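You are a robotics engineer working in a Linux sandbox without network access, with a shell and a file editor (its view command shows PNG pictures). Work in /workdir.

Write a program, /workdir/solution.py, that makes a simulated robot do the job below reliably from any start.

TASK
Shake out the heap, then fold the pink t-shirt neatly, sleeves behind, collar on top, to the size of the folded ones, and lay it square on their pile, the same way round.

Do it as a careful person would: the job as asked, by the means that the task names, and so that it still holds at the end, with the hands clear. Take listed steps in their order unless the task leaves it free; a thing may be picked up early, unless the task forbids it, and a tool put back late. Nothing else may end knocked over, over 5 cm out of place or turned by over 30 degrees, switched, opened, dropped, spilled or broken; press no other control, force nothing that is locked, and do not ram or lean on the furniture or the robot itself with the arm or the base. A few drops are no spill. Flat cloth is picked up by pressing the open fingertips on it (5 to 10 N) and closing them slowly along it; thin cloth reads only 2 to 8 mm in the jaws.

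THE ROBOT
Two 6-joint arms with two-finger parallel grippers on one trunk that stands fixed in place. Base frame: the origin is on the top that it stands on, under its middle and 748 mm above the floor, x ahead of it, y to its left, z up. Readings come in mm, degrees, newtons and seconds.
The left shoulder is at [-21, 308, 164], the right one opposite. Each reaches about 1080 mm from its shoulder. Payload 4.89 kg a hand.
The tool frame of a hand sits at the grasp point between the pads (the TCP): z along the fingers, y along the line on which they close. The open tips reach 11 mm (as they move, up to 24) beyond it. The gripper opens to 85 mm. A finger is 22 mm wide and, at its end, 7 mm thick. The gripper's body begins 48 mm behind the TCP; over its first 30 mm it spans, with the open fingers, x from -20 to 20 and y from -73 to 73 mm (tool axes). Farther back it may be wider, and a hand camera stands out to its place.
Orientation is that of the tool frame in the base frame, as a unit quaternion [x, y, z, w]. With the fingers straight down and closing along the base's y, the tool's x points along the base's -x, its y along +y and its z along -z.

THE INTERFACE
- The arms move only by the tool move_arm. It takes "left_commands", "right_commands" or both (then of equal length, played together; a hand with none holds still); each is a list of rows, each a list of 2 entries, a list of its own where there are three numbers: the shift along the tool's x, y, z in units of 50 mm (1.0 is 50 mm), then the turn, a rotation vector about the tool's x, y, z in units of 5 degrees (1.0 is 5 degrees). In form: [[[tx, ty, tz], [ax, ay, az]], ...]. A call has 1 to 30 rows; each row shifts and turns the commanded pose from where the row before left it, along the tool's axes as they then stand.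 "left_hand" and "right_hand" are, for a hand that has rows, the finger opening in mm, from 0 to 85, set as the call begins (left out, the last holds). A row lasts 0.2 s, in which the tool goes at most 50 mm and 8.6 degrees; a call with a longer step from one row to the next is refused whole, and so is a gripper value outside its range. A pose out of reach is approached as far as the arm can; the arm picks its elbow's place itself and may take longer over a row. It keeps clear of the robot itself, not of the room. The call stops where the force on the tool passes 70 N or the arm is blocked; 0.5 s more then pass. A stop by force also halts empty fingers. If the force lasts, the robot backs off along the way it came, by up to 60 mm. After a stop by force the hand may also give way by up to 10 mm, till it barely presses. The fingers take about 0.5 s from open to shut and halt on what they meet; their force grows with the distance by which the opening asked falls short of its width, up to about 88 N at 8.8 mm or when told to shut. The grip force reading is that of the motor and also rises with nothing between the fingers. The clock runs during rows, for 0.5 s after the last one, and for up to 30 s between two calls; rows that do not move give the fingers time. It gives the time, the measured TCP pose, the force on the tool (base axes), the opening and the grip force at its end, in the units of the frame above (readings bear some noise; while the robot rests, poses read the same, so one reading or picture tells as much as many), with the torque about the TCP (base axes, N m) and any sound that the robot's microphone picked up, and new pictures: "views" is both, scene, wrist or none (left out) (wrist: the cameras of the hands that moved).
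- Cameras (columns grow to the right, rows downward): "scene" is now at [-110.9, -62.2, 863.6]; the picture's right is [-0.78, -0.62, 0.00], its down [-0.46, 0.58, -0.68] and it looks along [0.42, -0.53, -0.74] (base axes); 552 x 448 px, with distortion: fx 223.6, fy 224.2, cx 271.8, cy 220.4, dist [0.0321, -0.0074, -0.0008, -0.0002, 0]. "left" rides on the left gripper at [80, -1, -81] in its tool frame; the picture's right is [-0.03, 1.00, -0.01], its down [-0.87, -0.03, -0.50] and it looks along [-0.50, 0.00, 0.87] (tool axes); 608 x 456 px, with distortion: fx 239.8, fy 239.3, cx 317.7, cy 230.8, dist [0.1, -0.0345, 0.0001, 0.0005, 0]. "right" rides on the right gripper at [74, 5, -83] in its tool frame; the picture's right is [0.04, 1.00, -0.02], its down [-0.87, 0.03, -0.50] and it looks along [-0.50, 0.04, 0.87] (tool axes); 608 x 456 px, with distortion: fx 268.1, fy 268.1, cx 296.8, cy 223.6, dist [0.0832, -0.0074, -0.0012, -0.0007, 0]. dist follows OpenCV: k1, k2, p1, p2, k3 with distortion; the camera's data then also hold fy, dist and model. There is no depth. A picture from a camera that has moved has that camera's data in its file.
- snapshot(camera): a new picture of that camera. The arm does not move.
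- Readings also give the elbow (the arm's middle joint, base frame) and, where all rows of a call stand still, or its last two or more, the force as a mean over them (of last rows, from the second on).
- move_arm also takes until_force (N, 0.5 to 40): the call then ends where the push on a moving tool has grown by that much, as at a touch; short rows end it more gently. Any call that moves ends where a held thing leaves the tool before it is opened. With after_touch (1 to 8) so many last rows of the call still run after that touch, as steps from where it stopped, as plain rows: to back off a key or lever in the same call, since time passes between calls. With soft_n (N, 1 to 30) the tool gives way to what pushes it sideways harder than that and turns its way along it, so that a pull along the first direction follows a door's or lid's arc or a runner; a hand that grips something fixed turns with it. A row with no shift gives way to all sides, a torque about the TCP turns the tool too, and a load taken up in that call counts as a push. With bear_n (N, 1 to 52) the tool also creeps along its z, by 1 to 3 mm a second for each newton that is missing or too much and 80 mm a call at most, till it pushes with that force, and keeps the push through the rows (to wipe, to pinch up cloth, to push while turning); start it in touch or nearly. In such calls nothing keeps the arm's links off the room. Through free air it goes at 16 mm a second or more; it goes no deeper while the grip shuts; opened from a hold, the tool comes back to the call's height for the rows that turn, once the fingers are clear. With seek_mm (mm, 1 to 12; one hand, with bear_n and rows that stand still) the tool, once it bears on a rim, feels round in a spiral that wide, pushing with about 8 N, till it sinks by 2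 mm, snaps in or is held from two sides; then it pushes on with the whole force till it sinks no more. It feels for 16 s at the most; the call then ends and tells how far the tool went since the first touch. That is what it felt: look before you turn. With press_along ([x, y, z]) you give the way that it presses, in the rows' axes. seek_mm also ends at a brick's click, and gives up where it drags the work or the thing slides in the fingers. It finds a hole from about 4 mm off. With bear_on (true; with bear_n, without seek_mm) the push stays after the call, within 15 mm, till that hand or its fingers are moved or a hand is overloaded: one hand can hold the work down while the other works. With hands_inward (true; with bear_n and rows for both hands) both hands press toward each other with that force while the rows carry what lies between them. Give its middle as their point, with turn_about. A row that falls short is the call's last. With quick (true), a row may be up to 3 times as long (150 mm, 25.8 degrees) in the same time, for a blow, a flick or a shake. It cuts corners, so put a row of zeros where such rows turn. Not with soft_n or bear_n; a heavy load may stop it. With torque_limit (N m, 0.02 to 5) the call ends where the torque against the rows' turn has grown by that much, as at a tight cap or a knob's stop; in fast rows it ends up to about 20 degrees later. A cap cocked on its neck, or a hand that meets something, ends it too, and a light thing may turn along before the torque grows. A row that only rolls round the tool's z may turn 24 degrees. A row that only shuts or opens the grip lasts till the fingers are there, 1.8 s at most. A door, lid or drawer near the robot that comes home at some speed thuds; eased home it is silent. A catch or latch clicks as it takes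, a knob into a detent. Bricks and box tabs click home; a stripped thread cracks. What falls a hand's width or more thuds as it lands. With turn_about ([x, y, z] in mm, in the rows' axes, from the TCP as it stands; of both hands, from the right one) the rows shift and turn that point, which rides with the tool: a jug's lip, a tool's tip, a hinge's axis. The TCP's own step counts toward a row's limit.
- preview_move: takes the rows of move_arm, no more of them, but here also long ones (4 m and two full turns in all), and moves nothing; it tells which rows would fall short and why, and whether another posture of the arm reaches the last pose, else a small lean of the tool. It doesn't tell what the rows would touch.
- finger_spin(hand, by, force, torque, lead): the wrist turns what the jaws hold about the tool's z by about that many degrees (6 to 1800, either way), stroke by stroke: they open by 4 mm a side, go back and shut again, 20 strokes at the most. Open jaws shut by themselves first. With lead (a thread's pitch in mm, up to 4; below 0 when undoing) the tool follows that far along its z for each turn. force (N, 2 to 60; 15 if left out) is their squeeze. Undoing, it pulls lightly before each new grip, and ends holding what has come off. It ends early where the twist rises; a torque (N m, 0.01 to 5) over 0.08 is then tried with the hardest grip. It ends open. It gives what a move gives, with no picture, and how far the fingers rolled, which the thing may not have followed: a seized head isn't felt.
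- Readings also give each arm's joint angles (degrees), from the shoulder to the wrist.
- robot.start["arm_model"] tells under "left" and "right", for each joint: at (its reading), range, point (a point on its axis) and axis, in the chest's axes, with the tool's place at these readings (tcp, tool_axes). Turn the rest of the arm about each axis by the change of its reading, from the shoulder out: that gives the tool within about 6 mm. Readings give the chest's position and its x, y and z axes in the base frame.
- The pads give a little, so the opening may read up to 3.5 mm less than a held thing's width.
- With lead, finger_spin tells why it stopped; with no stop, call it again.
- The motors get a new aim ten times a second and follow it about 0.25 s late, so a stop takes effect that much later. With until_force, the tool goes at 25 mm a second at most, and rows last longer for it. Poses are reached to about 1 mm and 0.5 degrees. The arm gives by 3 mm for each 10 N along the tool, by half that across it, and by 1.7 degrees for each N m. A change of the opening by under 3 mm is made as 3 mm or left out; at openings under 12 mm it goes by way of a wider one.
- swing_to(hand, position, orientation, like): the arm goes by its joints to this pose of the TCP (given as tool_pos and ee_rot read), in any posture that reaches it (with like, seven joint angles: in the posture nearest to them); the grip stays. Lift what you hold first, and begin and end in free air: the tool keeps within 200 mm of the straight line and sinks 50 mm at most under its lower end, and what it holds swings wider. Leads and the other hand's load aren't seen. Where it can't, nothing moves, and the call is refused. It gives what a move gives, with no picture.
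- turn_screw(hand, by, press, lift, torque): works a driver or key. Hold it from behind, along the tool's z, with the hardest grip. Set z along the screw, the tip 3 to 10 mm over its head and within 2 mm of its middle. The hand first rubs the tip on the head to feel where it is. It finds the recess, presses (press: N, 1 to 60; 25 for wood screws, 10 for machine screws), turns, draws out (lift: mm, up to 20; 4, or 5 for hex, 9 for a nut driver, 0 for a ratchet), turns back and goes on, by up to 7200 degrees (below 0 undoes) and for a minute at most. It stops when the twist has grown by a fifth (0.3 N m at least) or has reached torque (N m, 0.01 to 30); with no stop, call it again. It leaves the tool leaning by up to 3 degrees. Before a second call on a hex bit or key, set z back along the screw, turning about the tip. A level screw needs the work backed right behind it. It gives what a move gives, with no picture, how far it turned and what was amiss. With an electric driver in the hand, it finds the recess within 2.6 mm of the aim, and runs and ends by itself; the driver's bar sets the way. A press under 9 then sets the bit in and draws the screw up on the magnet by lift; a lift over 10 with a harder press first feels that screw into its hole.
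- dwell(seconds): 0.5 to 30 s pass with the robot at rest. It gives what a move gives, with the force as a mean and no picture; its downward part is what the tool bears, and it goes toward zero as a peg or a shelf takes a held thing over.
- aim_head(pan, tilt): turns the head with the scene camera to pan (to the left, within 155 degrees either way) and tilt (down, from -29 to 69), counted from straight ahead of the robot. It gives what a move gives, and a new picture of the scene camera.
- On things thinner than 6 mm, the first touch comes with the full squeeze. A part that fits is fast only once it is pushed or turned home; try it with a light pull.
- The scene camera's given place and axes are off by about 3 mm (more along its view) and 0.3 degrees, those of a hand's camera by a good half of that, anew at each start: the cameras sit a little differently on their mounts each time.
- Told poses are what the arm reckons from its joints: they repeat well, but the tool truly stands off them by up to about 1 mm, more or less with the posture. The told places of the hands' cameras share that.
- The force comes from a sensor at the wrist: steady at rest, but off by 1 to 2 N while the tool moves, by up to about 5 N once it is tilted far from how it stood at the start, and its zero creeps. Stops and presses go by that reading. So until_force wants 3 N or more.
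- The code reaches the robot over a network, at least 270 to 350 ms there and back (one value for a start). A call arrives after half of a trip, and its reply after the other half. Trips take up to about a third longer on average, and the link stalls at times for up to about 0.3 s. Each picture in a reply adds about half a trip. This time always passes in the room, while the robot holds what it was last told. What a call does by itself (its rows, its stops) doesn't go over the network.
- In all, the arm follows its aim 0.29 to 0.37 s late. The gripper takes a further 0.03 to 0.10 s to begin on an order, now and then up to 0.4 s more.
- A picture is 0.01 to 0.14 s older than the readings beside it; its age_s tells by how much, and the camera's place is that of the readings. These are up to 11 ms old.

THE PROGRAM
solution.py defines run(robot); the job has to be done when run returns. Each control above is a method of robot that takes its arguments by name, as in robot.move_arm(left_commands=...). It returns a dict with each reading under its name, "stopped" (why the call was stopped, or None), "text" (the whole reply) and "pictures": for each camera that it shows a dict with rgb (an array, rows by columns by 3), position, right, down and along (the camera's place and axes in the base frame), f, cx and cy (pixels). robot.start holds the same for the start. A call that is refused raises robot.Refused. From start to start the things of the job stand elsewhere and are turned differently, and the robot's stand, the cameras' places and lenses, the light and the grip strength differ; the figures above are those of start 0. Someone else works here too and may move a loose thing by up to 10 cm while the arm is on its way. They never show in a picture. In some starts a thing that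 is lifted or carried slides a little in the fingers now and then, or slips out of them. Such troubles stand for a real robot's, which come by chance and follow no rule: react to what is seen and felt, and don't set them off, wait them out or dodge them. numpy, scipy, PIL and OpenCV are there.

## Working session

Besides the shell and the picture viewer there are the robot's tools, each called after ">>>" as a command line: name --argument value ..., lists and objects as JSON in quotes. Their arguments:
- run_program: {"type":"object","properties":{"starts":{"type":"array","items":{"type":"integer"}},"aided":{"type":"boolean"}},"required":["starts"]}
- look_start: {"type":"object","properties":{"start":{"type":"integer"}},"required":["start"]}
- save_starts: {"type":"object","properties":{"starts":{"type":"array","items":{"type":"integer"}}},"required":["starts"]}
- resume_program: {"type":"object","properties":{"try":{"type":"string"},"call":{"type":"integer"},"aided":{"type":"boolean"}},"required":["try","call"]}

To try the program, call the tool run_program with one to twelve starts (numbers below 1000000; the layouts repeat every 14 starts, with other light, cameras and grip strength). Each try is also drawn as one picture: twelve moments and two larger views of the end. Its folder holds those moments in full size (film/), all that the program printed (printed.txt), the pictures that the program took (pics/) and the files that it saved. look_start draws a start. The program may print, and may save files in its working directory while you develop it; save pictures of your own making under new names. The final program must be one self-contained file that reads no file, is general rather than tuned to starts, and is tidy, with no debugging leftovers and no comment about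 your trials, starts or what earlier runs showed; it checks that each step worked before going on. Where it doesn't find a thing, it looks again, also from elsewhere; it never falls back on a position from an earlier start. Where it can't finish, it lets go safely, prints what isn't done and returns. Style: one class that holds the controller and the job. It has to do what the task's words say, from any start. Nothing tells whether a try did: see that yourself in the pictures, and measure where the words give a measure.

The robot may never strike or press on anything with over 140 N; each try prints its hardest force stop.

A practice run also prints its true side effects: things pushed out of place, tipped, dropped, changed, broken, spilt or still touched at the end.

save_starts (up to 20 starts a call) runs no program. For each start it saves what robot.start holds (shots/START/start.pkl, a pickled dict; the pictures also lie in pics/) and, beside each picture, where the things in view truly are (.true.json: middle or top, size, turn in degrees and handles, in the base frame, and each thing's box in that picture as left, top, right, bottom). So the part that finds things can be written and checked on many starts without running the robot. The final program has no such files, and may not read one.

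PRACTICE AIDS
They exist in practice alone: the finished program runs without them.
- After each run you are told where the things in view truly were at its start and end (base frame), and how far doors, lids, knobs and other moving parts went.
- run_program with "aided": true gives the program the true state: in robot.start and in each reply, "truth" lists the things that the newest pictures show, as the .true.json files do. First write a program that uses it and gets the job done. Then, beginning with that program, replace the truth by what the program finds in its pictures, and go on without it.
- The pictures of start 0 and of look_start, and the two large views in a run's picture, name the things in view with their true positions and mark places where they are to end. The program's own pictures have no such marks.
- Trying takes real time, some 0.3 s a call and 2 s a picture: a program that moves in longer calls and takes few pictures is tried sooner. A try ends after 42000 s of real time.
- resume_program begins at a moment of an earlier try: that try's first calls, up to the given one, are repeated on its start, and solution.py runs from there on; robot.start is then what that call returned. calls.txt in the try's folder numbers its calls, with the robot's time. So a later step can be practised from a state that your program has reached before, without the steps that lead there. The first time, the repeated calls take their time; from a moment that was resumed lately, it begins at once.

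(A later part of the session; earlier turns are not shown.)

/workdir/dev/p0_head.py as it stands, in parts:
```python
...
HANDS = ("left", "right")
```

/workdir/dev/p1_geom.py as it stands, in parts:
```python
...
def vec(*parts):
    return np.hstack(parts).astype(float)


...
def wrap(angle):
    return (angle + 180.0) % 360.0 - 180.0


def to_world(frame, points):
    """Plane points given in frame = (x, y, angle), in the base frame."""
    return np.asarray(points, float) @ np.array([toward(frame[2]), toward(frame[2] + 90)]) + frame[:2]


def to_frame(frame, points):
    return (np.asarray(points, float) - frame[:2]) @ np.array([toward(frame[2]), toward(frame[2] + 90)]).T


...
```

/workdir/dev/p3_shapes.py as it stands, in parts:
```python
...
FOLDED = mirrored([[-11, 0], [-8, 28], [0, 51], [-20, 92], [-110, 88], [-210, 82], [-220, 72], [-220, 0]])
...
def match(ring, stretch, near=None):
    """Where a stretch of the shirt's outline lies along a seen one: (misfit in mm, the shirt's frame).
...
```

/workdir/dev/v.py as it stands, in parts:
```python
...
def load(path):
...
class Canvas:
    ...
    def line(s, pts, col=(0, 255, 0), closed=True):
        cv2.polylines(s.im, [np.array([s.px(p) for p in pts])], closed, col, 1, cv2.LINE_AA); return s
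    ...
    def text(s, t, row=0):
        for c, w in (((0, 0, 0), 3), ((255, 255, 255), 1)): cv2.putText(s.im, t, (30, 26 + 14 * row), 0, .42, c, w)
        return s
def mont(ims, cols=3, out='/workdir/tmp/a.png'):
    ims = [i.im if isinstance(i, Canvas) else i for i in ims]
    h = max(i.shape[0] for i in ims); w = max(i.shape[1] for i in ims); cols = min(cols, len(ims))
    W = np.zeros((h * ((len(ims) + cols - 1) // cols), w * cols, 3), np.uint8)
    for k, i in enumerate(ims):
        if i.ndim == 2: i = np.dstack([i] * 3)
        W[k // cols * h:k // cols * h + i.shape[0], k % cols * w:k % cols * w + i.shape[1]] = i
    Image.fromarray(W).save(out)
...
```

View /workdir/tmp/a.png

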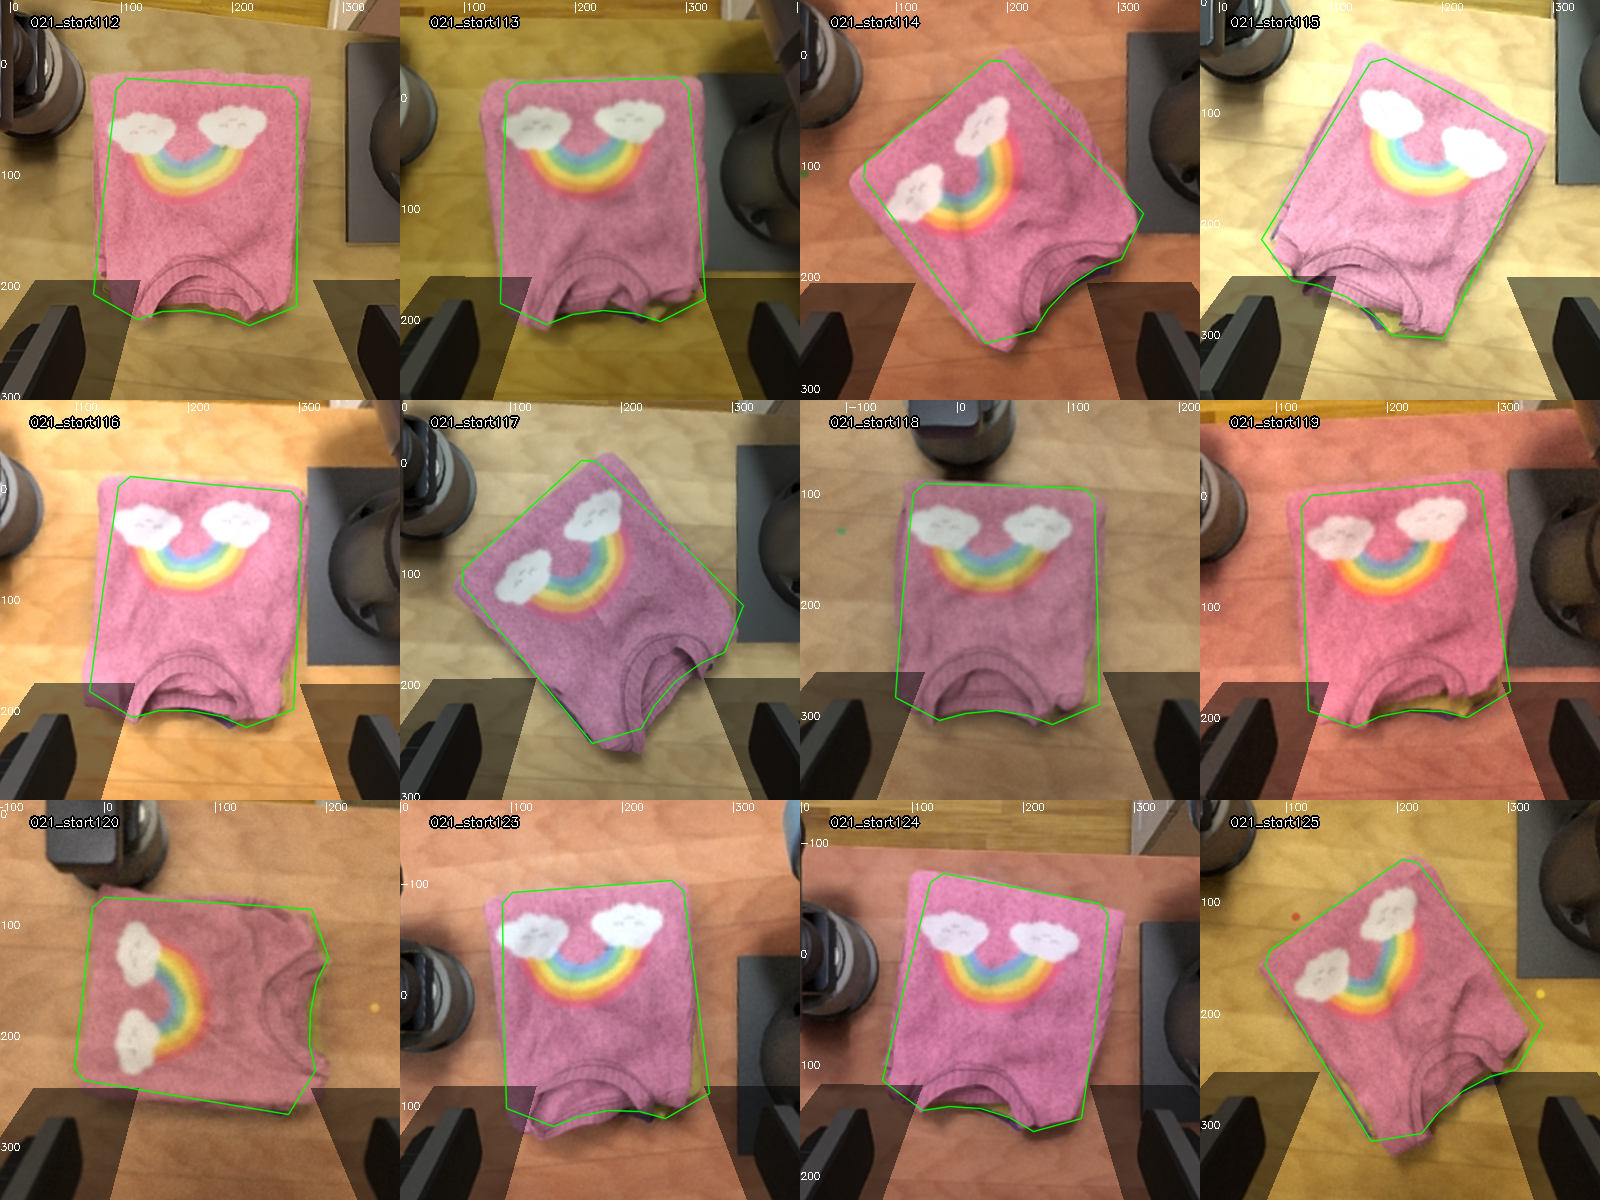

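```bash
cd /workdir/dev; cat sh.sh; ./sh.sh 021_start119 87 103 | cut -c1-170; ./sh.sh 021_start112 69 84 | cut -c1-170
```

```text
#!/bin/bash
awk -v a=$2 -v b=$3 '/^\[[0-9]+ t=/{n=substr($1,2)+0} n>=a&&n<=b' /workdir/runs/$1/log.txt | sed 's/ j \[.*//' | cut -c1-170
[87 t=323.9 real=3694] rows=5 {'views': 'wrist'} 
     right [250, 127, 270, 0, 38, -10] F [0.8, 1.1, 2.0] gap 85.3 0.1
NOTE 87 final {'off': [[-3, -9], [1, 15]], 'fault': 'of the wrong size'}
NOTE 87 MISHAP {'what': 'on the pile, the shirt was of the wrong size'}
[88 t=326.8 real=3696] rows=4 {'left_hand': 40.0, 'right_hand': 40.0} 
     left [30, 120, 680, 0, 0, 0] F [0.2, -0.4, 0.0] gap 39.6 0.1
     right [250, 127, 270, 0, 38, -10] F [0.7, 0.9, 1.6] gap 40.7 0.0
[89 t=328.8 real=3698] rows=3 {'right_hand': 85.0, 'left_hand': 85.0} 
     left [30, 120, 680, 0, 0, 0] F [0.6, 0.1, -0.1] gap 85.3 0.0
     right [250, 127, 270, 0, 38, -10] F [0.6, 1.4, 2.0] gap 85.3 0.2
[90 t=330.9 real=3701] rows=5 {'views': 'wrist'} 
     right [153, 222, 270, 0, 28, 0] F [0.8, 1.1, 0.9] gap 85.3 0.2
[91 t=333.2 real=3705] rows=5 {'views': 'wrist'} 
     right [251, 127, 270, 0, 38, -10] F [0.5, 1.2, 1.6] gap 85.3 0.0
[92 t=335.2 real=3706] rows=3 {} 
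     left [31, 120, 680, 0, 0, 0] F [0.3, 0.2, 0.0] gap 85.3 0.1
NOTE 92 plan {'cost': 10.5, 'trouble': 0.0}
[93 t=339.8 real=3711] rows=16 {'right_hand': 85.0, 'views': 'wrist'} 
     right [169, 168, 146, -90, 0, 0] F [-0.2, 0.1, 0.3] gap 85.3 0.1
NOTE 93 hover {'cloth': {'middle': [84, 214], 'area': 38124.0, 'print': 7404.0, 'whole': True, 'confirmed': True}}
[94 t=342.1 real=3725] rows=5 {'right_hand': 30.0} 
     right [170, 168, 56, -90, 0, 0] F [0.3, 0.2, 0.6] gap 30.4 0.1
[95 t=343.7 real=3751] rows=3 {'bear_n': 7.0} 
     right [170, 168, 49, -90, 0, 0] F [0.2, 0.1, 1.0] gap 30.4 0.2
[96 t=345.3 real=3787] rows=3 {'bear_n': 7.0} 
     right [170, 168, 45, -90, 0, 0] F [0.4, 0.6, 1.1] gap 30.4 0.1
[97 t=347.0 real=3828] rows=3 {'bear_n': 7.0} 
     right [170, 168, 42, -90, 0, 0] F [0.4, 0.1, 1.1] gap 30.4 0.1
[98 t=348.6 real=3864] rows=3 {'bear_n': 7.0} 
     right [170, 168, 38, -90, 0, 0] F [0.6, 0.5, 1.7] gap 30.4 0.1
[99 t=350.3 real=3899] rows=3 {'bear_n': 7.0} 
     right [170, 168, 35, -90, 0, 0] F [0.4, 0.5, 2.4] gap 30.4 0.2
[100 t=351.9 real=3932] rows=3 {'bear_n': 7.0} 
     right [170, 168, 33, -90, 0, 0] F [0.2, 0.5, 3.5] gap 30.4 0.4
[101 t=353.6 real=3979] rows=3 {'bear_n': 7.0} 
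     right [170, 168, 31, -90, 0, 0] F [0.2, 0.3, 4.4] gap 30.4 0.7
[102 t=355.2 real=4019] rows=3 {'bear_n': 7.0} 
     right [169, 168, 29, -90, 0, 0] F [0.3, 0.0, 2.4] gap 30.4 0.2
[103 t=357.8 real=4076] rows=6 {'left_hand': 40.0, 'right_hand': 40.0} 
     left [30, 120, 680, 0, 0, 0] F [0.2, 0.3, 0.1] gap 40.0 0.0
     right [169, 167, 146, -90, 0, 0] F [0.4, -0.1, -0.1] gap 40.5 0.1
[69 t=257.6 real=2385] rows=3 {'bear_n': 7.0} 
     left [375, 197, 0, -11, -8, 14] F [0.0, 0.1, 1.1] gap 64.0 0.2
     right [506, 187, -4, 169, 12, 11] F [-0.1, 0.5, 3.4] gap 64.0 0.9
[70 t=259.2 real=2424] rows=3 {'bear_n': 7.0} 
     left [375, 196, -2, -11, -8, 14] F [0.0, 0.7, 1.2] gap 64.0 0.0
     right [506, 187, -5, 169, 11, 10] F [0.4, 2.4, 7.5] gap 64.3 2.4
[71 t=261.0 real=2470] rows=3 {'bear_n': 7.0} 
     left [375, 195, -4, -11, -7, 15] F [-1.1, 0.9, 4.7] gap 64.0 1.1
     right [506, 187, -5, 169, 11, 10] F [0.6, 2.7, 7.1] gap 64.3 2.9
[72 t=262.7 real=2512] rows=1 {'left_hand': 44.0, 'right_hand': 44.0, 'bear_n': 7.0} 
     left [375, 196, -2, -11, -7, 14] F [-2.5, 2.9, 7.4] gap 44.4 1.1
     right [506, 188, -2, 169, 11, 10] F [1.0, 4.5, 7.4] gap 42.4 2.8
[73 t=268.7 real=2840] rows=1 {'left_hand': 0, 'right_hand': 0, 'bear_n': 7.0} 
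     left [375, 195, 0, -11, -7, 15] F [0.6, -1.2, 8.0] gap 7.9 15.3
     right [506, 187, 1, 169, 12, 11] F [-0.9, -0.6, 7.7] gap 4.8 53.6
[74 t=272.0 real=2962] rows=11 {'views': 'wrist'} 
     left [352, 88, 257, -11, -10, 2] F [0.9, 0.5, 0.3] gap 7.2 9.8
     right [483, 67, 272, 169, 10, -2] F [-1.0, 0.8, -1.3] gap 4.8 53.5
[75 t=277.6 real=3148] rows=21 {'views': 'wrist'} 
     left [9, 266, 245, -100, -9, -4] F [0.5, 0.0, 0.3] gap 7.2 9.4
     right [-13, 135, 260, 80, 7, -7] F [-0.2, 0.1, -0.9] gap 4.0 54.3
[76 t=280.9 real=3285] rows=9 {'views': 'wrist'} 
     left [86, 251, 135, -100, -9, -9] F [0.0, 0.6, 0.5] gap 7.2 9.0
     right [71, 119, 144, 80, 14, -11] F [-0.9, 0.3, 0.0] gap 4.0 54.3
[77 t=284.3 real=3406] rows=10 {'views': 'wrist'} 
     left [163, 238, 35, -100, 31, 3] F [-1.1, 0.5, 2.6] gap 7.2 10.3
     right [154, 106, 34, 80, 23, -14] F [-0.8, -0.3, 0.2] gap 4.0 53.9
[78 t=287.4 real=3478] rows=8 {'left_hand': 30.0, 'right_hand': 30.0} 
     left [207, 231, 150, -100, 18, 6] F [-0.8, -0.1, -0.4] gap 30.0 0.0
     right [199, 99, 149, 80, 11, -12] F [-0.1, 0.1, -0.6] gap 30.0 0.0
[79 t=290.4 real=3516] rows=10 {} 
     left [349, 250, 430, -90, 0, 0] F [0.0, 0.4, 0.4] gap 30.0 0.2
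     right [351, -51, 430, 90, 0, 0] F [-0.2, 0.3, -1.4] gap 30.0 0.0
[80 t=295.0 real=3536] rows=14 {'left_hand': 85.0, 'right_hand': 85.0} 
     left [30, 118, 678, 0, -1, 0] F [0.1, 0.3, 0.5] gap 85.2 0.1
     right [350, -50, 299, 0, 0, 0] F [-0.2, 0.3, -0.7] gap 85.2 0.0
[81 t=298.2 real=3539] rows=11 {} 
     right [38, 179, 144, -10, 24, -4] F [-0.3, 0.4, -0.2] gap 85.2 0.0
[82 t=305.2 real=3638] rows=30 {} 
     right [95, 209, 34, -10, 25, -4] F [-1.4, 0.6, 0.8] gap 85.2 0.1
[83 t=310.3 real=3697] rows=20 {} 
     right [146, 200, 88, -10, 25, -4] F [-1.1, 0.5, -1.3] gap 85.2 0.0
[84 t=312.1 real=3699] rows=4 {'right_hand': 85.0, 'left_hand': 85.0} 
     left [30, 120, 680, 0, 0, 0] F [-0.2, 0.4, 0.1] gap 85.2 0.0
     right [147, 200, 223, -10, 25, -4] F [-0.6, -0.2, -1.0] gap 85.2 0.0
```

```bash
cd /workdir/dev; cat v.py; cat lk.py; ls ../runs/021_start112/pics | sed -n 60,140p | grep png | tr '\n' ' '
```

```text
"""offline helpers on top of the solution's parts"""
import json, glob, time, pickle, sys, os
from PIL import Image
for _f in sorted(glob.glob('/workdir/dev/p[0-9]_*.py')):
    exec(compile(open(_f).read(), _f, 'exec'))
np.set_printoptions(precision=1, suppress=True, linewidth=170)
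def load(path):
    path = path.replace('.png', '')
    if not path.startswith('/'): path = '/workdir/runs/' + path
    rd = lambda f: {k: (np.array(v) if isinstance(v, list) else v) for k, v in json.load(open(f)).items()}
    d = rd(path + '.json'); d['rgb'] = np.array(Image.open(path + '.png').convert('RGB'))
    h = path.split('_')[-1]
    d0 = rd(os.path.dirname(path) + f'/000_{h}.json')
    C = lambda q: np.array([q['right'], q['down'], q['along']]).T
    d['axes'] = C(d) @ C(d0).T @ np.diag([-1., 1, -1])
    d['tcp'] = d['position'] - d['axes'] @ vec(77, 0, -82)
    d['tool'] = d['tcp'], d['axes']
    return d
_project = project
def project(p, q):
    if 'tool' not in p: p['tool'] = p['tcp'], p['axes']
    return _project(p, q)
def rgbmap(p, z):
    u, v, s = project(p, np.dstack([MAP, np.full(MAP.shape[:2], z)]))
    im = cv2.remap(p['rgb'], u, v, cv2.INTER_CUBIC); im[~s] //= 2
    return im
class Canvas:
    def __init__(s, p, z, x=(-150, 800), y=(-750, 750), mm=2.0, grid=100):
        s.x, s.y, s.mm = x, y, mm
        X, Y = np.meshgrid(np.arange(*x, mm), np.arange(*y, mm), indexing='ij')
        s.im = None
        for q in (p if isinstance(p, list) else [p]):
            u, v, sh = project(q, np.stack([X, Y, np.full_like(X, z)], -1))
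            im = cv2.remap(q['rgb'], u, v, cv2.INTER_CUBIC)
            d = np.hypot(X - q['position'][0], Y - q['position'][1]) + 1e4 * ~sh
            im[~sh] //= 2
            if s.im is None: s.im, best = im, d
            else: s.im[d < best] = im[d < best]; best = np.minimum(d, best)
        for a in range(-1000, 1000, grid):
            cv2.putText(s.im, str(a), (0, s.px((a, 0))[1] + 3), 0, .33, (255, 255, 255)); cv2.putText(s.im, '|' + str(a), (s.px((0, a))[0], 10), 0, .33, (255, 255, 255))
    def px(s, p): return int(round((p[1] - s.y[0]) / s.mm)), int(round((p[0] - s.x[0]) / s.mm))
    def line(s, pts, col=(0, 255, 0), closed=True):
        cv2.polylines(s.im, [np.array([s.px(p) for p in pts])], closed, col, 1, cv2.LINE_AA); return s
    def dot(s, p, col=(0, 255, 255), t='', r=3):
        cv2.circle(s.im, s.px(p), r, col, -1)
        if t: cv2.putText(s.im, t, s.px(p), 0, .4, (255, 255, 255))
        return s
    def text(s, t, row=0):
        for c, w in (((0, 0, 0), 3), ((255, 255, 255), 1)): cv2.putText(s.im, t, (30, 26 + 14 * row), 0, .42, c, w)
        return s
def mont(ims, cols=3, out='/workdir/tmp/a.png'):
    ims = [i.im if isinstance(i, Canvas) else i for i in ims]
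    h = max(i.shape[0] for i in ims); w = max(i.shape[1] for i in ims); cols = min(cols, len(ims))
    W = np.zeros((h * ((len(ims) + cols - 1) // cols), w * cols, 3), np.uint8)
    for k, i in enumerate(ims):
        if i.ndim == 2: i = np.dstack([i] * 3)
        W[k // cols * h:k // cols * h + i.shape[0], k % cols * w:k % cols * w + i.shape[1]] = i
    Image.fromarray(W).save(out)
def note(run, name):
    return pickle.load(open(sorted(glob.glob(f'/workdir/runs/{run}/n*{name}*.pkl'))[0], 'rb'))
def truths(run):
    import re
    out = {}; n = 0
    for l in open(f'/workdir/runs/{run}/log.txt'):
        m = re.match(r'\[(\d+) t=', l)
        if m: n = int(m.group(1))
        m = re.match(r'\s+T c (\[.*?\]) own (\[.*\]) neck (\[.*?\]) open', l)
        if m: out[n] = [np.array(eval(g)) for g in m.groups()]
    return out

def _wood(fn):
    def g(pics, z, *a):
        for p in pics:
            if 'wood' not in p: p['wood'] = wood_colour(p, -4)
        return fn(pics, z, *a)
    return g
find_pink, find_table = _wood(find_pink), _wood(find_table)
"""lk.py run[:first-last]...: the looks of runs with the next pinch"""
from v import *
import re
ims=[]; mm=float(os.environ.get('MM',2.6))
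for a in sys.argv[1:]:
  a,_,rng=a.partition(':'); lo,hi=map(int,(rng or '0-999').split('-'))
  for r in sorted(glob.glob(f'/workdir/runs/{a}')):
    hov={int(os.path.basename(f)[1:4]):f for f in glob.glob(r+'/n*hover.pkl')}
    for f in sorted(glob.glob(r+'/n*look.pkl')):
        n=int(os.path.basename(f)[1:4])
        if not lo<=n<=hi: continue
        d=pickle.load(open(f,'rb')); s=d['state']; cl=d['kw']['cloth']
        m=(cl['outline'].max(0)+cl['outline'].min(0))/2 if cl else vec(400,0); w=130*mm
        c=Canvas(d['pics'],s['floor']+4,x=(m[0]-w,m[0]+w),y=(m[1]-w,m[1]+w),mm=mm,grid=200)
        if cl and not os.environ.get('NOLINE'): c.line(cl['outline'])
        for t in d['truth'] or []:
            if 'pink' in t['name']:
                for i,q in enumerate(t.get('own_corners',[])): c.dot(q,(255,255,0),str(i),2)
        for k in (n+1,n+2):
            if k in hov:
                for p in pickle.load(open(hov[k],'rb'))['kw']['paths'].values(): c.line(to_world(vec(p[1][:2],p[1][3]),[[0,-20],[0,20]]),(0,255,255))
        c.text(r.split('_start')[-1]+f':{n}'); ims.append(c)
mont(ims,int(os.environ.get('COLS',6)))
054_left.png 054_right.png 057_left.png 057_right.png 059_left.png 059_right.png 064_left.png 064_right.png 067_left.png 067_right.png 069_left.png 069_right.png 075_left.png 075_right.png 078_left.png 078_right.png 080_left.png 080_right.png 085_left.png 085_right.png 088_left.png 088_right.png 090_right.png 092_right.png 093_left.png 093_right.png 094_left.png 094_right.png 103_left.png 103_right.png 104_left.png 104_right.png 105_left.png 105_right.png 106_left.png 106_right.png 116_right.png 117_right.png 121_right.png 122_right.png 124_right.png 
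```

```bash
cd /workdir/dev; ls ../runs/021_start112/*view.pkl; cat > t6.py <<'E'
from v import *
ims=[]
for r in sys.argv[1:]:
  for f in sorted(glob.glob(f'/workdir/runs/{r}/n*view.pkl')):
    d=pickle.load(open(f,'rb')); s=d['state']; p=s['pile']; m=to_world(p['frame'],[-110,0]); mm=.9
    c=Canvas(d['pics'][0],s['floor']+45,x=(m[0]-200*mm,m[0]+200*mm),y=(m[1]-200*mm,m[1]+200*mm),mm=mm); c.line(to_world(p['frame'],FOLDED*p['size'])); c.text(f[-22:]+str(p['frame'].round())); ims.append(c)
mont(ims,3)
E
python3 t6.py 021_start112
```

```text
../runs/021_start112/n009_view.pkl
../runs/021_start112/n065_view.pkl
../runs/021_start112/n086_view.pkl
../runs/021_start112/n090_view.pkl
../runs/021_start112/n182_view.pkl
../runs/021_start112/n204_view.pkl
```

View /workdir/tmp/a.png

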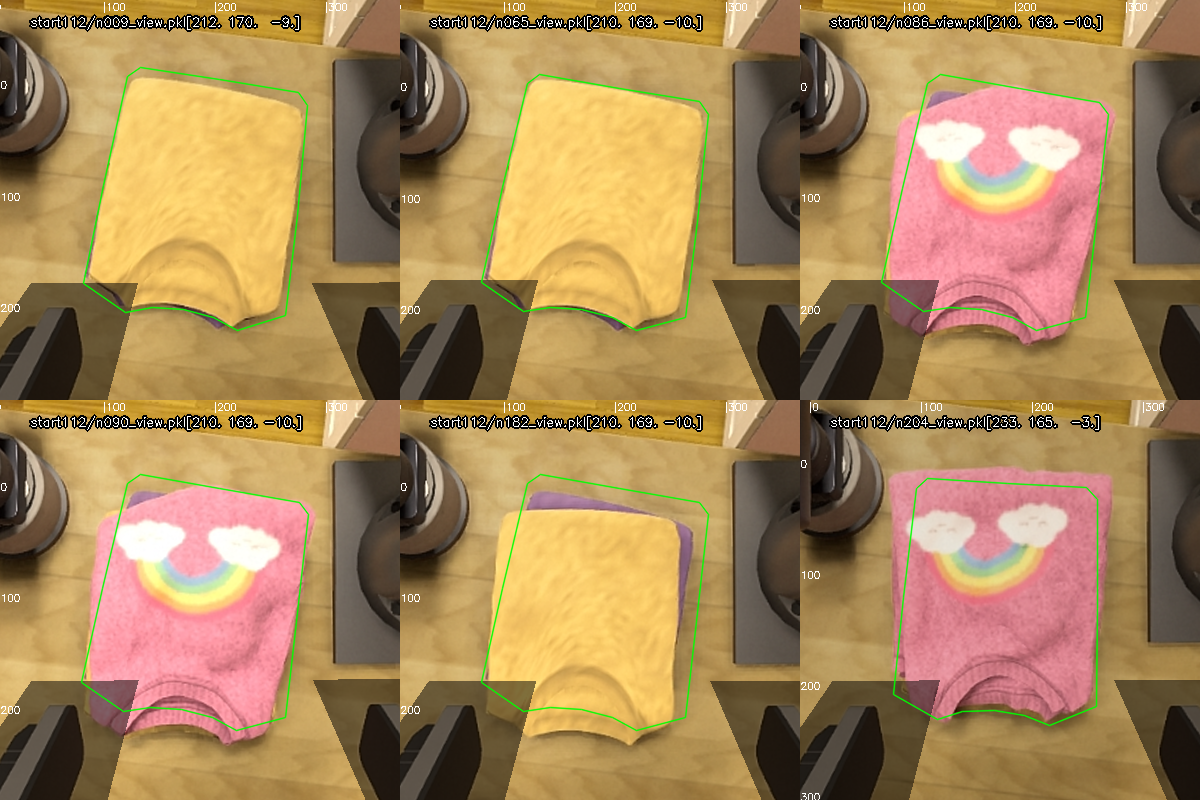

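```bash
cd /workdir/dev; python3 - <<'E'
from v import *
r='021_start112/pics/'
fs=sorted(glob.glob('/workdir/runs/'+r+'*.png')); 
ims=[]
for k in ('093','094','103','104','105','106'):
    for h in HANDS:
        im=np.array(Image.open(f'/workdir/runs/{r}{k}_{h}.png').convert('RGB')); im=cv2.resize(im,None,fx=.65,fy=.65); cv2.putText(im,k+h,(5,15),0,.5,(255,255,255)); ims.append(im)
mont(ims,4)
E
```

```text
(no output)
```

View /workdir/tmp/a.png

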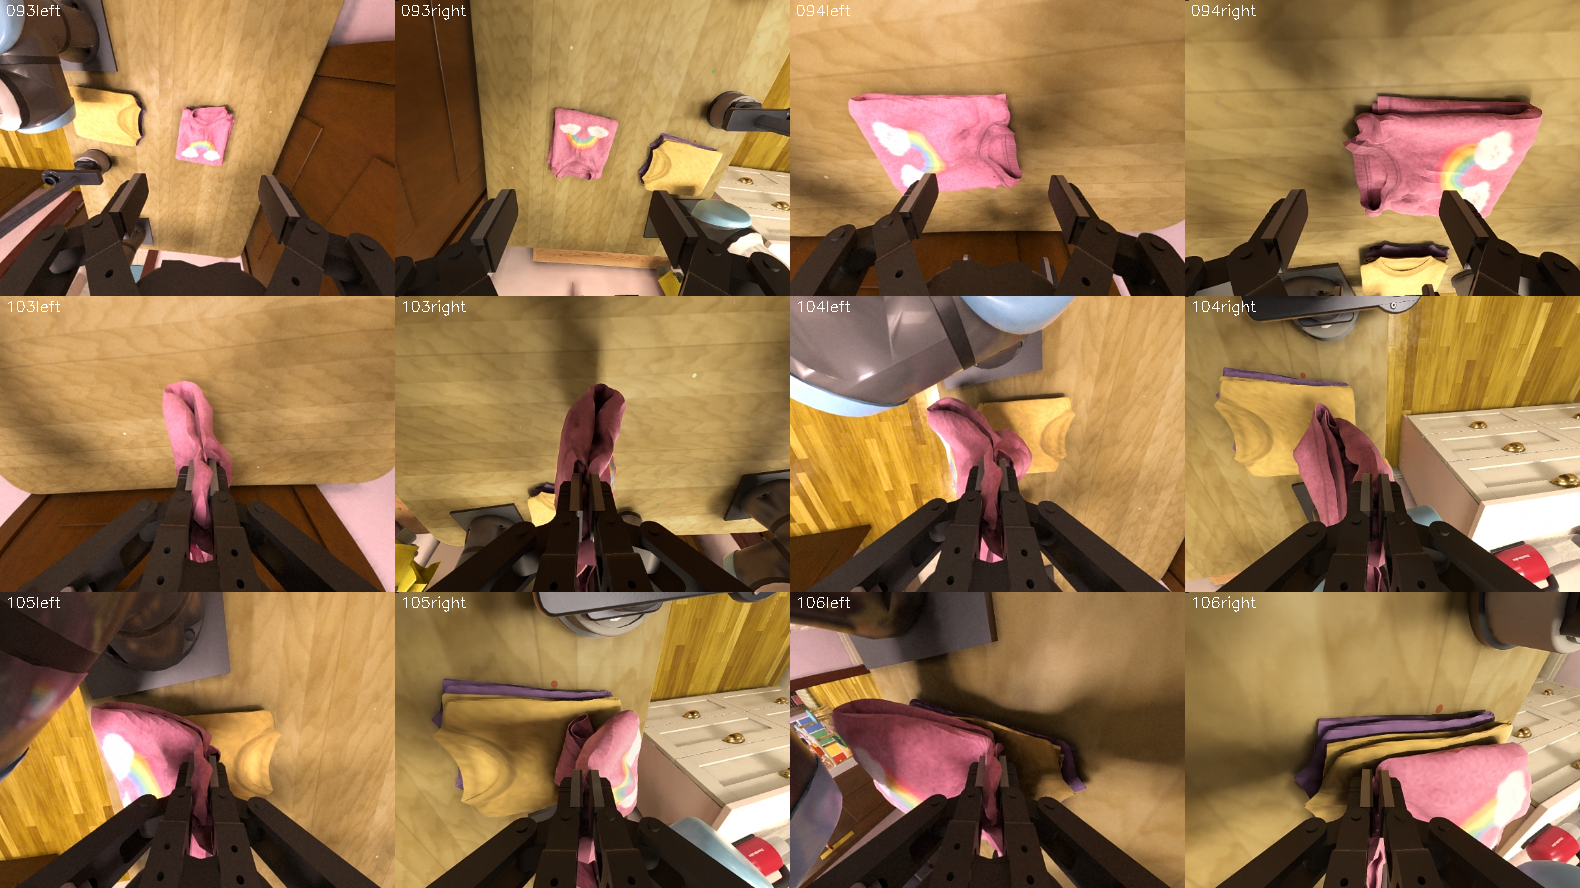

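```bash
cd /workdir/dev; NOLINE=1 MM=2 COLS=5 python3 lk.py 021_start119:38-80 021_start114:46-80 021_start112:38-70 021_start123:47-80 021_start125:46-80
```

```text
(no output)
```

View /workdir/tmp/a.png

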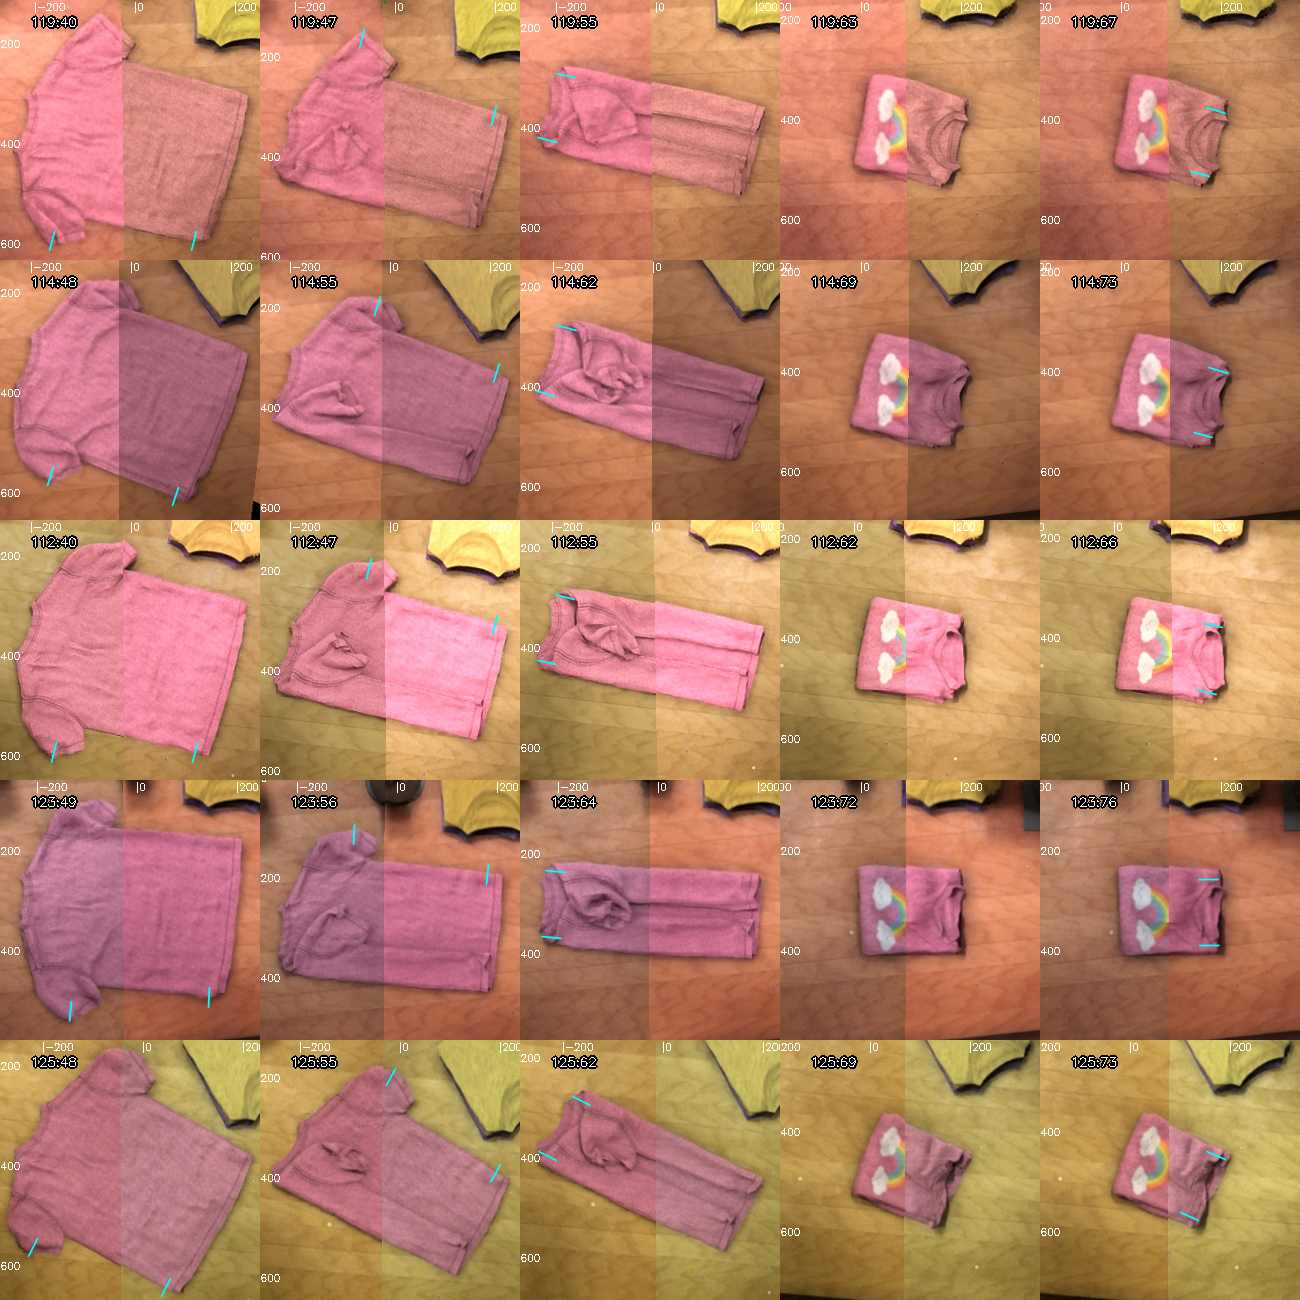

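```bash
cd /workdir/dev; for f in ../runs/021_*/log.txt; do echo $f | cut -c13-21; grep -E 'NOTE [0-9]+ (side|packet|final|pile)' $f | python3 -c "
import sys,re
o=[]
for l in sys.stdin:
    m=re.match(r'NOTE (\d+) (\w+) (.*)',l); d=eval(m.group(3)); t=m.group(2)
    if t=='side': o.append(f\"line{d['line']:.0f} e{d['edge']}\"+(f\" w{d['width']}\" if d['width'][1]<220 else ''))
    if t=='packet': o.append('P'+str([a-b for a,b in zip(*d['sides'])]))
    if t=='final': o.append('F'+str(d['off']))
    if t=='pile': o.append('sz'+str(d['pile']['size']))
print(' '.join(o).replace(', ',','))
"; done
```

```text
start112/
sz[0.97,1.01] line94 e[95,94,96,94,94,94,93] line70 e[66,66,65,65,62,59,53] w[171,172,173,175,175,174,171] sz[0.96,1.01] P[183,182,182,180,177] F[[5,-4],[21,-6]] line94 e[96,98,103,100,99,97,94] line70 e[66,67,66,66,65,64,61] w[174,177,182,181,181,182,178] sz[0.98,1.0] P[189,190,189,188,187] F[[-7,-7],[1,1]]
start113/
sz[0.99,1.0] line92 e[94,94,94,92,92,92,89] line69 e[70,73,72,71,67,66,62] w[175,181,182,181,179,182,177] sz[0.99,1.0] P[187,186,184,180,176] F[[3,-7],[2,4]]
start114/
sz[0.98,1.01] line96 e[93,99,97,101,99,100,98] line67 e[67,67,64,63,61,63,60] w[177,184,181,185,183,187,182] sz[0.97,1.0] P[192,197,199,195,188] F[[7,-5],[-2,7]]
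start115/
sz[0.98,1.01] line95 e[95,97,96,96,94,94,93] line72 e[70,71,74,70,72,71,70] w[174,179,182,180,181,179,179] sz[0.98,1.01] P[182,182,184,184,182] F[[-8,-2],[9,-2]]
start116/
sz[0.98,1.0] line94 e[93,96,98,96,96,97,98] line71 e[61,60,62,59,57,59,58] w[162,168,174,171,172,177,178] sz[0.98,1.01] P[174,174,173,169,166] F[[1,-4],[3,-2]]
start117/
sz[0.97,1.0] line93 e[94,94,94,94,93,92,89] line67 e[61,64,67,70,69,68,64] w[167,171,176,180,179,178,172] sz[0.97,1.0] P[185,182,180,177,172] F[[6,2],[12,2]]
start118/
sz[0.97,1.0] line93 e[92,93,96,93,91,90,89] line67 e[71,69,69,64,57,52,48] w[169,176,182,178,175,174,176] sz[0.97,1.0] P[180,181,180,176,171] F[[1,-3],[0,-5]]
start119/
sz[0.96,0.99] line92 e[94,94,93,90,92,90,88] line67 e[70,72,72,70,67,68,66] w[179,179,179,176,175,175,172] sz[0.96,0.99] P[188,191,187,183,177] F[[-3,-9],[1,15]]
start120/
sz[0.99,1.02] line96 e[100,100,97,96,93,93,91] line70 e[68,69,68,69,70,70,71] w[180,184,180,178,175,172,171] sz[0.98,1.01] P[179,182,186,186,181] F[[8,-4],[12,2]]
start123/
sz[0.97,0.99] line92 e[93,95,96,95,95,93,90] line64 e[69,69,68,65,63,64,63] w[171,173,175,173,173,173,169] sz[0.97,0.99] P[179,176,175,172,168] F[[6,-2],[-1,-6]]
start124/
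sz[0.98,1.0] line94 e[94,94,96,98,98,96,94] line69 e[65,65,67,66,64,65,62] w[175,176,179,183,181,181,178] sz[0.97,0.99] P[191,190,189,186,182] F[[2,-3],[4,6]]
start125/
sz[0.97,1.0] line95 e[87,86,89,90,90,89,91] line66 e[63,61,59,59,56,57,56] w[165,166,170,172,169,171,172] sz[0.97,1.01] P[170,170,168,166,164] F[[5,5],[8,-6]]
```

```bash
cd /workdir/dev; cat off.py; python3 - <<'E'
from v import *
f=sorted(glob.glob('/workdir/runs/019_start71/n*view.pkl'))
print([os.path.basename(x) for x in f])
for x in f[-2:]:
    d=pickle.load(open(x,'rb'))
    for t in d['truth']: print({k:v for k,v in t.items() if k not in ('box','boxes')})
E
```

```text
from lib import *
from PIL import Image
import glob
def load(path):
    path = path.replace(".png", "")
    d = json.load(open(path + ".json")); d["rgb"] = np.array(Image.open(path + ".png").convert("RGB"))
    return Cam(d)
def ortho(c, z=0, x=(-150, 800), y=(-750, 750), mm=2.0):
    X, Y = np.meshgrid(np.arange(x[0], x[1], mm), np.arange(y[0], y[1], mm), indexing="ij")
    uv = c.project(np.stack([X, Y, np.full_like(X, z)], -1)).astype(np.float32)
    return cv2.remap(c.rgb, uv[..., 0], uv[..., 1], cv2.INTER_CUBIC)
def grid(im, x=(-150, 800), y=(-750, 750), mm=2.0, step=100):
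    im = im.copy(); o = im.copy()
    for a in range(-1000, 1000, step):
        r = int((a - x[0]) / mm); c = int((a - y[0]) / mm)
        cv2.line(o, (0, r), (im.shape[1], r), (0, 255, 255), 1); cv2.line(o, (c, 0), (c, im.shape[0]), (0, 255, 255), 1)
    im = cv2.addWeighted(im, .75, o, .25, 0)
    for a in range(-1000, 1000, step):
        r = int((a - x[0]) / mm); c = int((a - y[0]) / mm)
        cv2.putText(im, str(a), (0, r), 0, .33, (255, 255, 255)); cv2.putText(im, str(a), (c, 10), 0, .33, (255, 255, 255))
    return im
def mont(ims, cols=3, out="/workdir/tmp/a.png"):
    h = max(i.shape[0] for i in ims); w = max(i.shape[1] for i in ims)
    cols = min(cols, len(ims))
    W = np.zeros((h * ((len(ims) + cols - 1) // cols), w * cols, 3), np.uint8)
    for k, i in enumerate(ims):
        if i.ndim == 2: i = np.dstack([i] * 3)
        W[k // cols * h:k // cols * h + i.shape[0], k % cols * w:k % cols * w + i.shape[1]] = i
    Image.fromarray(W).save(out)
['n009_view.pkl', 'n067_view.pkl', 'n084_view.pkl', 'n091_view.pkl']
{'name': 'pink t-shirt', 'centre': [101.0, 217.0, 48.0], 'corners': [[182.0, 311.0, 61.0], [-6.0, 290.0, 53.0], [27.0, 118.0, 51.0], [217.0, 157.0, 62.0]], 'top_z': 74.0, 'own_corners': [[186.0, 262.0, 38.0], [184.0, 202.0, 50.0], [135.0, 269.0, 46.0], [78.0, 253.0, 44.0]], 'lies_open': 0.24, 'neck': [188.0, 227.0, 43.0]}
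{'name': 'folded yellow t-shirt', 'centre': [108.0, 217.0, 24.0], 'corners': [[185.0, 317.0, 28.0], [-13.0, 273.0, 21.0], [2.0, 134.0, 28.0], [204.0, 133.0, 32.0]], 'top_z': 37.0}
{'name': 'folded purple t-shirt', 'centre': [103.0, 215.0, 5.0], 'corners': [[194.0, 306.0, 12.0], [-10.0, 285.0, 2.0], [-13.0, 146.0, 9.0], [189.0, 120.0, 12.0]], 'top_z': 16.0}
{'name': 'pink t-shirt', 'centre': [101.0, 217.0, 48.0], 'corners': [[182.0, 311.0, 61.0], [-6.0, 290.0, 53.0], [26.0, 118.0, 50.0], [217.0, 157.0, 60.0]], 'top_z': 72.0, 'own_corners': [[186.0, 262.0, 38.0], [184.0, 201.0, 50.0], [135.0, 269.0, 46.0], [78.0, 253.0, 44.0]], 'lies_open': 0.24, 'neck': [188.0, 227.0, 43.0]}
{'name': 'folded yellow t-shirt', 'centre': [108.0, 217.0, 24.0], 'corners': [[184.0, 317.0, 28.0], [-13.0, 273.0, 28.0], [2.0, 134.0, 28.0], [204.0, 133.0, 32.0]], 'top_z': 37.0}
{'name': 'folded purple t-shirt', 'centre': [103.0, 215.0, 5.0], 'corners': [[194.0, 306.0, 12.0], [-10.0, 285.0, 2.0], [-13.0, 146.0, 9.0], [189.0, 120.0, 12.0]], 'top_z': 16.0}
```

```bash
cd /workdir/dev; cat > t7.py <<'E'
from v import *
import re
for f in sorted(sum([glob.glob(f'/workdir/runs/{a}/log.txt') for a in sys.argv[1:]],[])):
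    r=os.path.dirname(f); L=open(f).read().split('\n'); strip=None; pk=None; inf=nan=0
    for i,l in enumerate(L):
        n=re.match(r'NOTE (\d+) (\w+) (.*)',l)
        if n and n.group(2)=='strip': strip=eval(n.group(3)); k0=int(n.group(1))
        if n and n.group(2)=='packet':
            pk=eval(n.group(3)); k=int(n.group(1))
            h=glob.glob(f'{r}/n{k+1:03d}_hover.pkl')
            if not h: continue
            d=pickle.load(open(h[0],'rb')); lk=pickle.load(open(f'{r}/n{k:03d}_look.pkl','rb')); fr=vec(pk['frame']); sf=vec(strip['frame'])
            gaps=[]
            for j in range(i,len(L)):
                if "_hand': 0" in L[j] or (gaps and L[j].startswith('[')):
                    g=[re.search(r'(left|right) .* gap ([\d.]+) ([\d.]+)',x) for x in L[j+1:j+3]]
                    gaps.append([(float(x.group(2)),round(float(x.group(3)))) for x in g if x])
                    if len(gaps)==5: break
            loc=to_frame(fr,lk['kw']['cloth']['outline'])
            t=[t for t in lk['truth'] or [] if 'pink' in t['name']]
            tr=to_frame(sf,np.array(t[0]['own_corners'])[:2,:2])[:,0].round() if t else ''
            print(r[-12:],'len',round(pk['length']),'hem',round(to_frame(fr,sf[:2])[0]),'turn',round(wrap(fr[2]-sf[2]-180)),'in from hem',[round(to_frame(sf,p[1][:2])[0]) for p in d['kw']['paths'].values()],gaps[0],[g[0] for g in gaps[-1]],tr)
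E
python3 t7.py '018*' '019*' '021*'
```

```text
/018_start48 len 223 hem 205 turn 1 in from hem [22, 8] [(4.9, 96), (6.8, 32)] [4.9, 5.9] 
/018_start49 len 226 hem 199 turn 0 in from hem [10, 6] [(5.2, 56), (5.9, 38)] [4.5, 4.5] 
/018_start50 len 205 hem 193 turn 2 in from hem [17, 16] [(9.1, 34), (7.7, 27)] [8.8, 6.6] 
/018_start51 len 215 hem 189 turn 1 in from hem [17, 3] [(8.4, 53), (6.4, 50)] [7.1, 6.0] 
/018_start52 len 204 hem 201 turn 2 in from hem [26, 24] [(4.9, 95), (6.6, 43)] [4.5, 6.3] 
/018_start53 len 220 hem 202 turn -3 in from hem [22, 17] [(8.8, 27), (7.2, 20)] [7.6, 5.2] 
/018_start54 len 204 hem 190 turn 0 in from hem [13, 14] [(6.8, 63), (7.2, 76)] [6.4, 6.4] 
/018_start54 len 207 hem 195 turn 0 in from hem [14, 22] [(7.5, 43), (6.8, 35)] [6.8, 6.4] 
/018_start55 len 218 hem 204 turn 1 in from hem [16, 20] [(6.8, 47), (6.5, 42)] [6.8, 6.0] 
/018_start55 len 219 hem 196 turn 3 in from hem [17, 3] [(8.1, 45), (5.7, 42)] [7.3, 5.2] 
/018_start56 len 210 hem 193 turn 1 in from hem [23, 10] [(9.7, 26), (7.9, 19)] [7.9, 6.8] 
/018_start57 len 216 hem 202 turn 4 in from hem [23, 7] [(7.2, 42), (7.6, 28)] [6.4, 5.2] 
/018_start58 len 211 hem 195 turn -2 in from hem [10, 19] [(7.6, 34), (7.6, 28)] [6.8, 7.2] 
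/018_start59 len 217 hem 199 turn 0 in from hem [16, 17] [(7.9, 49), (6.1, 40)] [6.8, 5.0] 
/019_start60 len 214 hem 200 turn -1 in from hem [14, 20] [(7.8, 31), (6.7, 48)] [0.0] [ 4. 18.]
/019_start62 len 214 hem 201 turn -1 in from hem [22, 15] [(4.5, 90), (7.2, 33)] [3.9, 6.3] [ 4. 17.]
/019_start63 len 222 hem 202 turn 0 in from hem [20, 12] [(6.8, 69), (5.2, 93)] [6.5, 4.9] [ 6. 10.]
/019_start64 len 200 hem 194 turn 3 in from hem [24, 18] [(7.9, 32), (7.2, 52)] [7.9, 6.8] [-3. 12.]
/019_start66 len 207 hem 187 turn 1 in from hem [11, 10] [(8.0, 58), (6.9, 36)] [7.6, 6.0] [-11.  22.]
/019_start67 len 207 hem 193 turn 4 in from hem [17, 21] [(9.1, 37), (8.7, 39)] [8.0, 7.6] [-7.  4.]
/019_start68 len 207 hem 193 turn -3 in from hem [10, 21] [(7.7, 52), (7.7, 46)] [6.7, 6.7] [-7.  9.]
/019_start69 len 225 hem 200 turn -1 in from hem [15, 11] [(5.9, 68), (5.5, 68)] [5.9, 5.2] [ 3. 17.]
/019_start70 len 213 hem 197 turn 0 in from hem [18, 12] [(8.8, 45), (7.7, 31)] [7.2, 6.4] [8. 8.]
/019_start71 len 202 hem 191 turn 0 in from hem [20, 19] [(7.1, 49), (6.8, 38)] [6.8, 6.5] [-3. 10.]
/019_start72 len 209 hem 193 turn -1 in from hem [9, 19] [(6.1, 34), (8.0, 50)] [5.1, 7.0] [-15.  11.]
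/019_start73 len 208 hem 194 turn 4 in from hem [20, 9] [(7.6, 31), (7.2, 76)] [7.2, 6.5] [  3. -13.]
021_start112 len 222 hem 196 turn 1 in from hem [24, 7] [(7.9, 15), (4.8, 54)] [7.2, 4.0] 
021_start112 len 215 hem 194 turn -1 in from hem [15, 12] [(6.0, 25), (6.0, 43)] [4.8, 5.5] 
021_start113 len 213 hem 200 turn 1 in from hem [19, 19] [(4.8, 90), (6.4, 73)] [4.4, 6.0] 
021_start114 len 219 hem 209 turn 1 in from hem [25, 17] [(6.8, 37), (6.8, 31)] [6.5, 6.0] 
021_start115 len 214 hem 201 turn 0 in from hem [15, 19] [(7.7, 25), (4.5, 73)] [6.7, 3.8] 
021_start116 len 211 hem 203 turn 1 in from hem [27, 20] [(6.8, 22), (6.8, 38)] [6.4, 6.0] 
021_start117 len 212 hem 203 turn 1 in from hem [24, 20] [(8.4, 45), (5.6, 62)] [7.8, 5.3] 
021_start118 len 207 hem 195 turn 0 in from hem [15, 17] [(7.5, 54), (6.0, 51)] [6.9, 5.1] 
021_start119 len 211 hem 204 turn -3 in from hem [20, 24] [(8.4, 14), (7.6, 11)] [7.1, 6.9] 
021_start120 len 214 hem 202 turn 0 in from hem [23, 17] [(6.8, 30), (6.4, 12)] [6.8, 4.4] 
021_start123 len 211 hem 202 turn 2 in from hem [26, 16] [(7.6, 52), (7.6, 32)] [6.8, 6.8] 
021_start124 len 213 hem 199 turn -1 in from hem [19, 14] [(8.5, 37), (6.8, 21)] [7.2, 5.2] 
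021_start125 len 198 hem 192 turn 2 in from hem [23, 17] [(7.6, 35), (6.7, 32)] [6.7, 6.1] 
```

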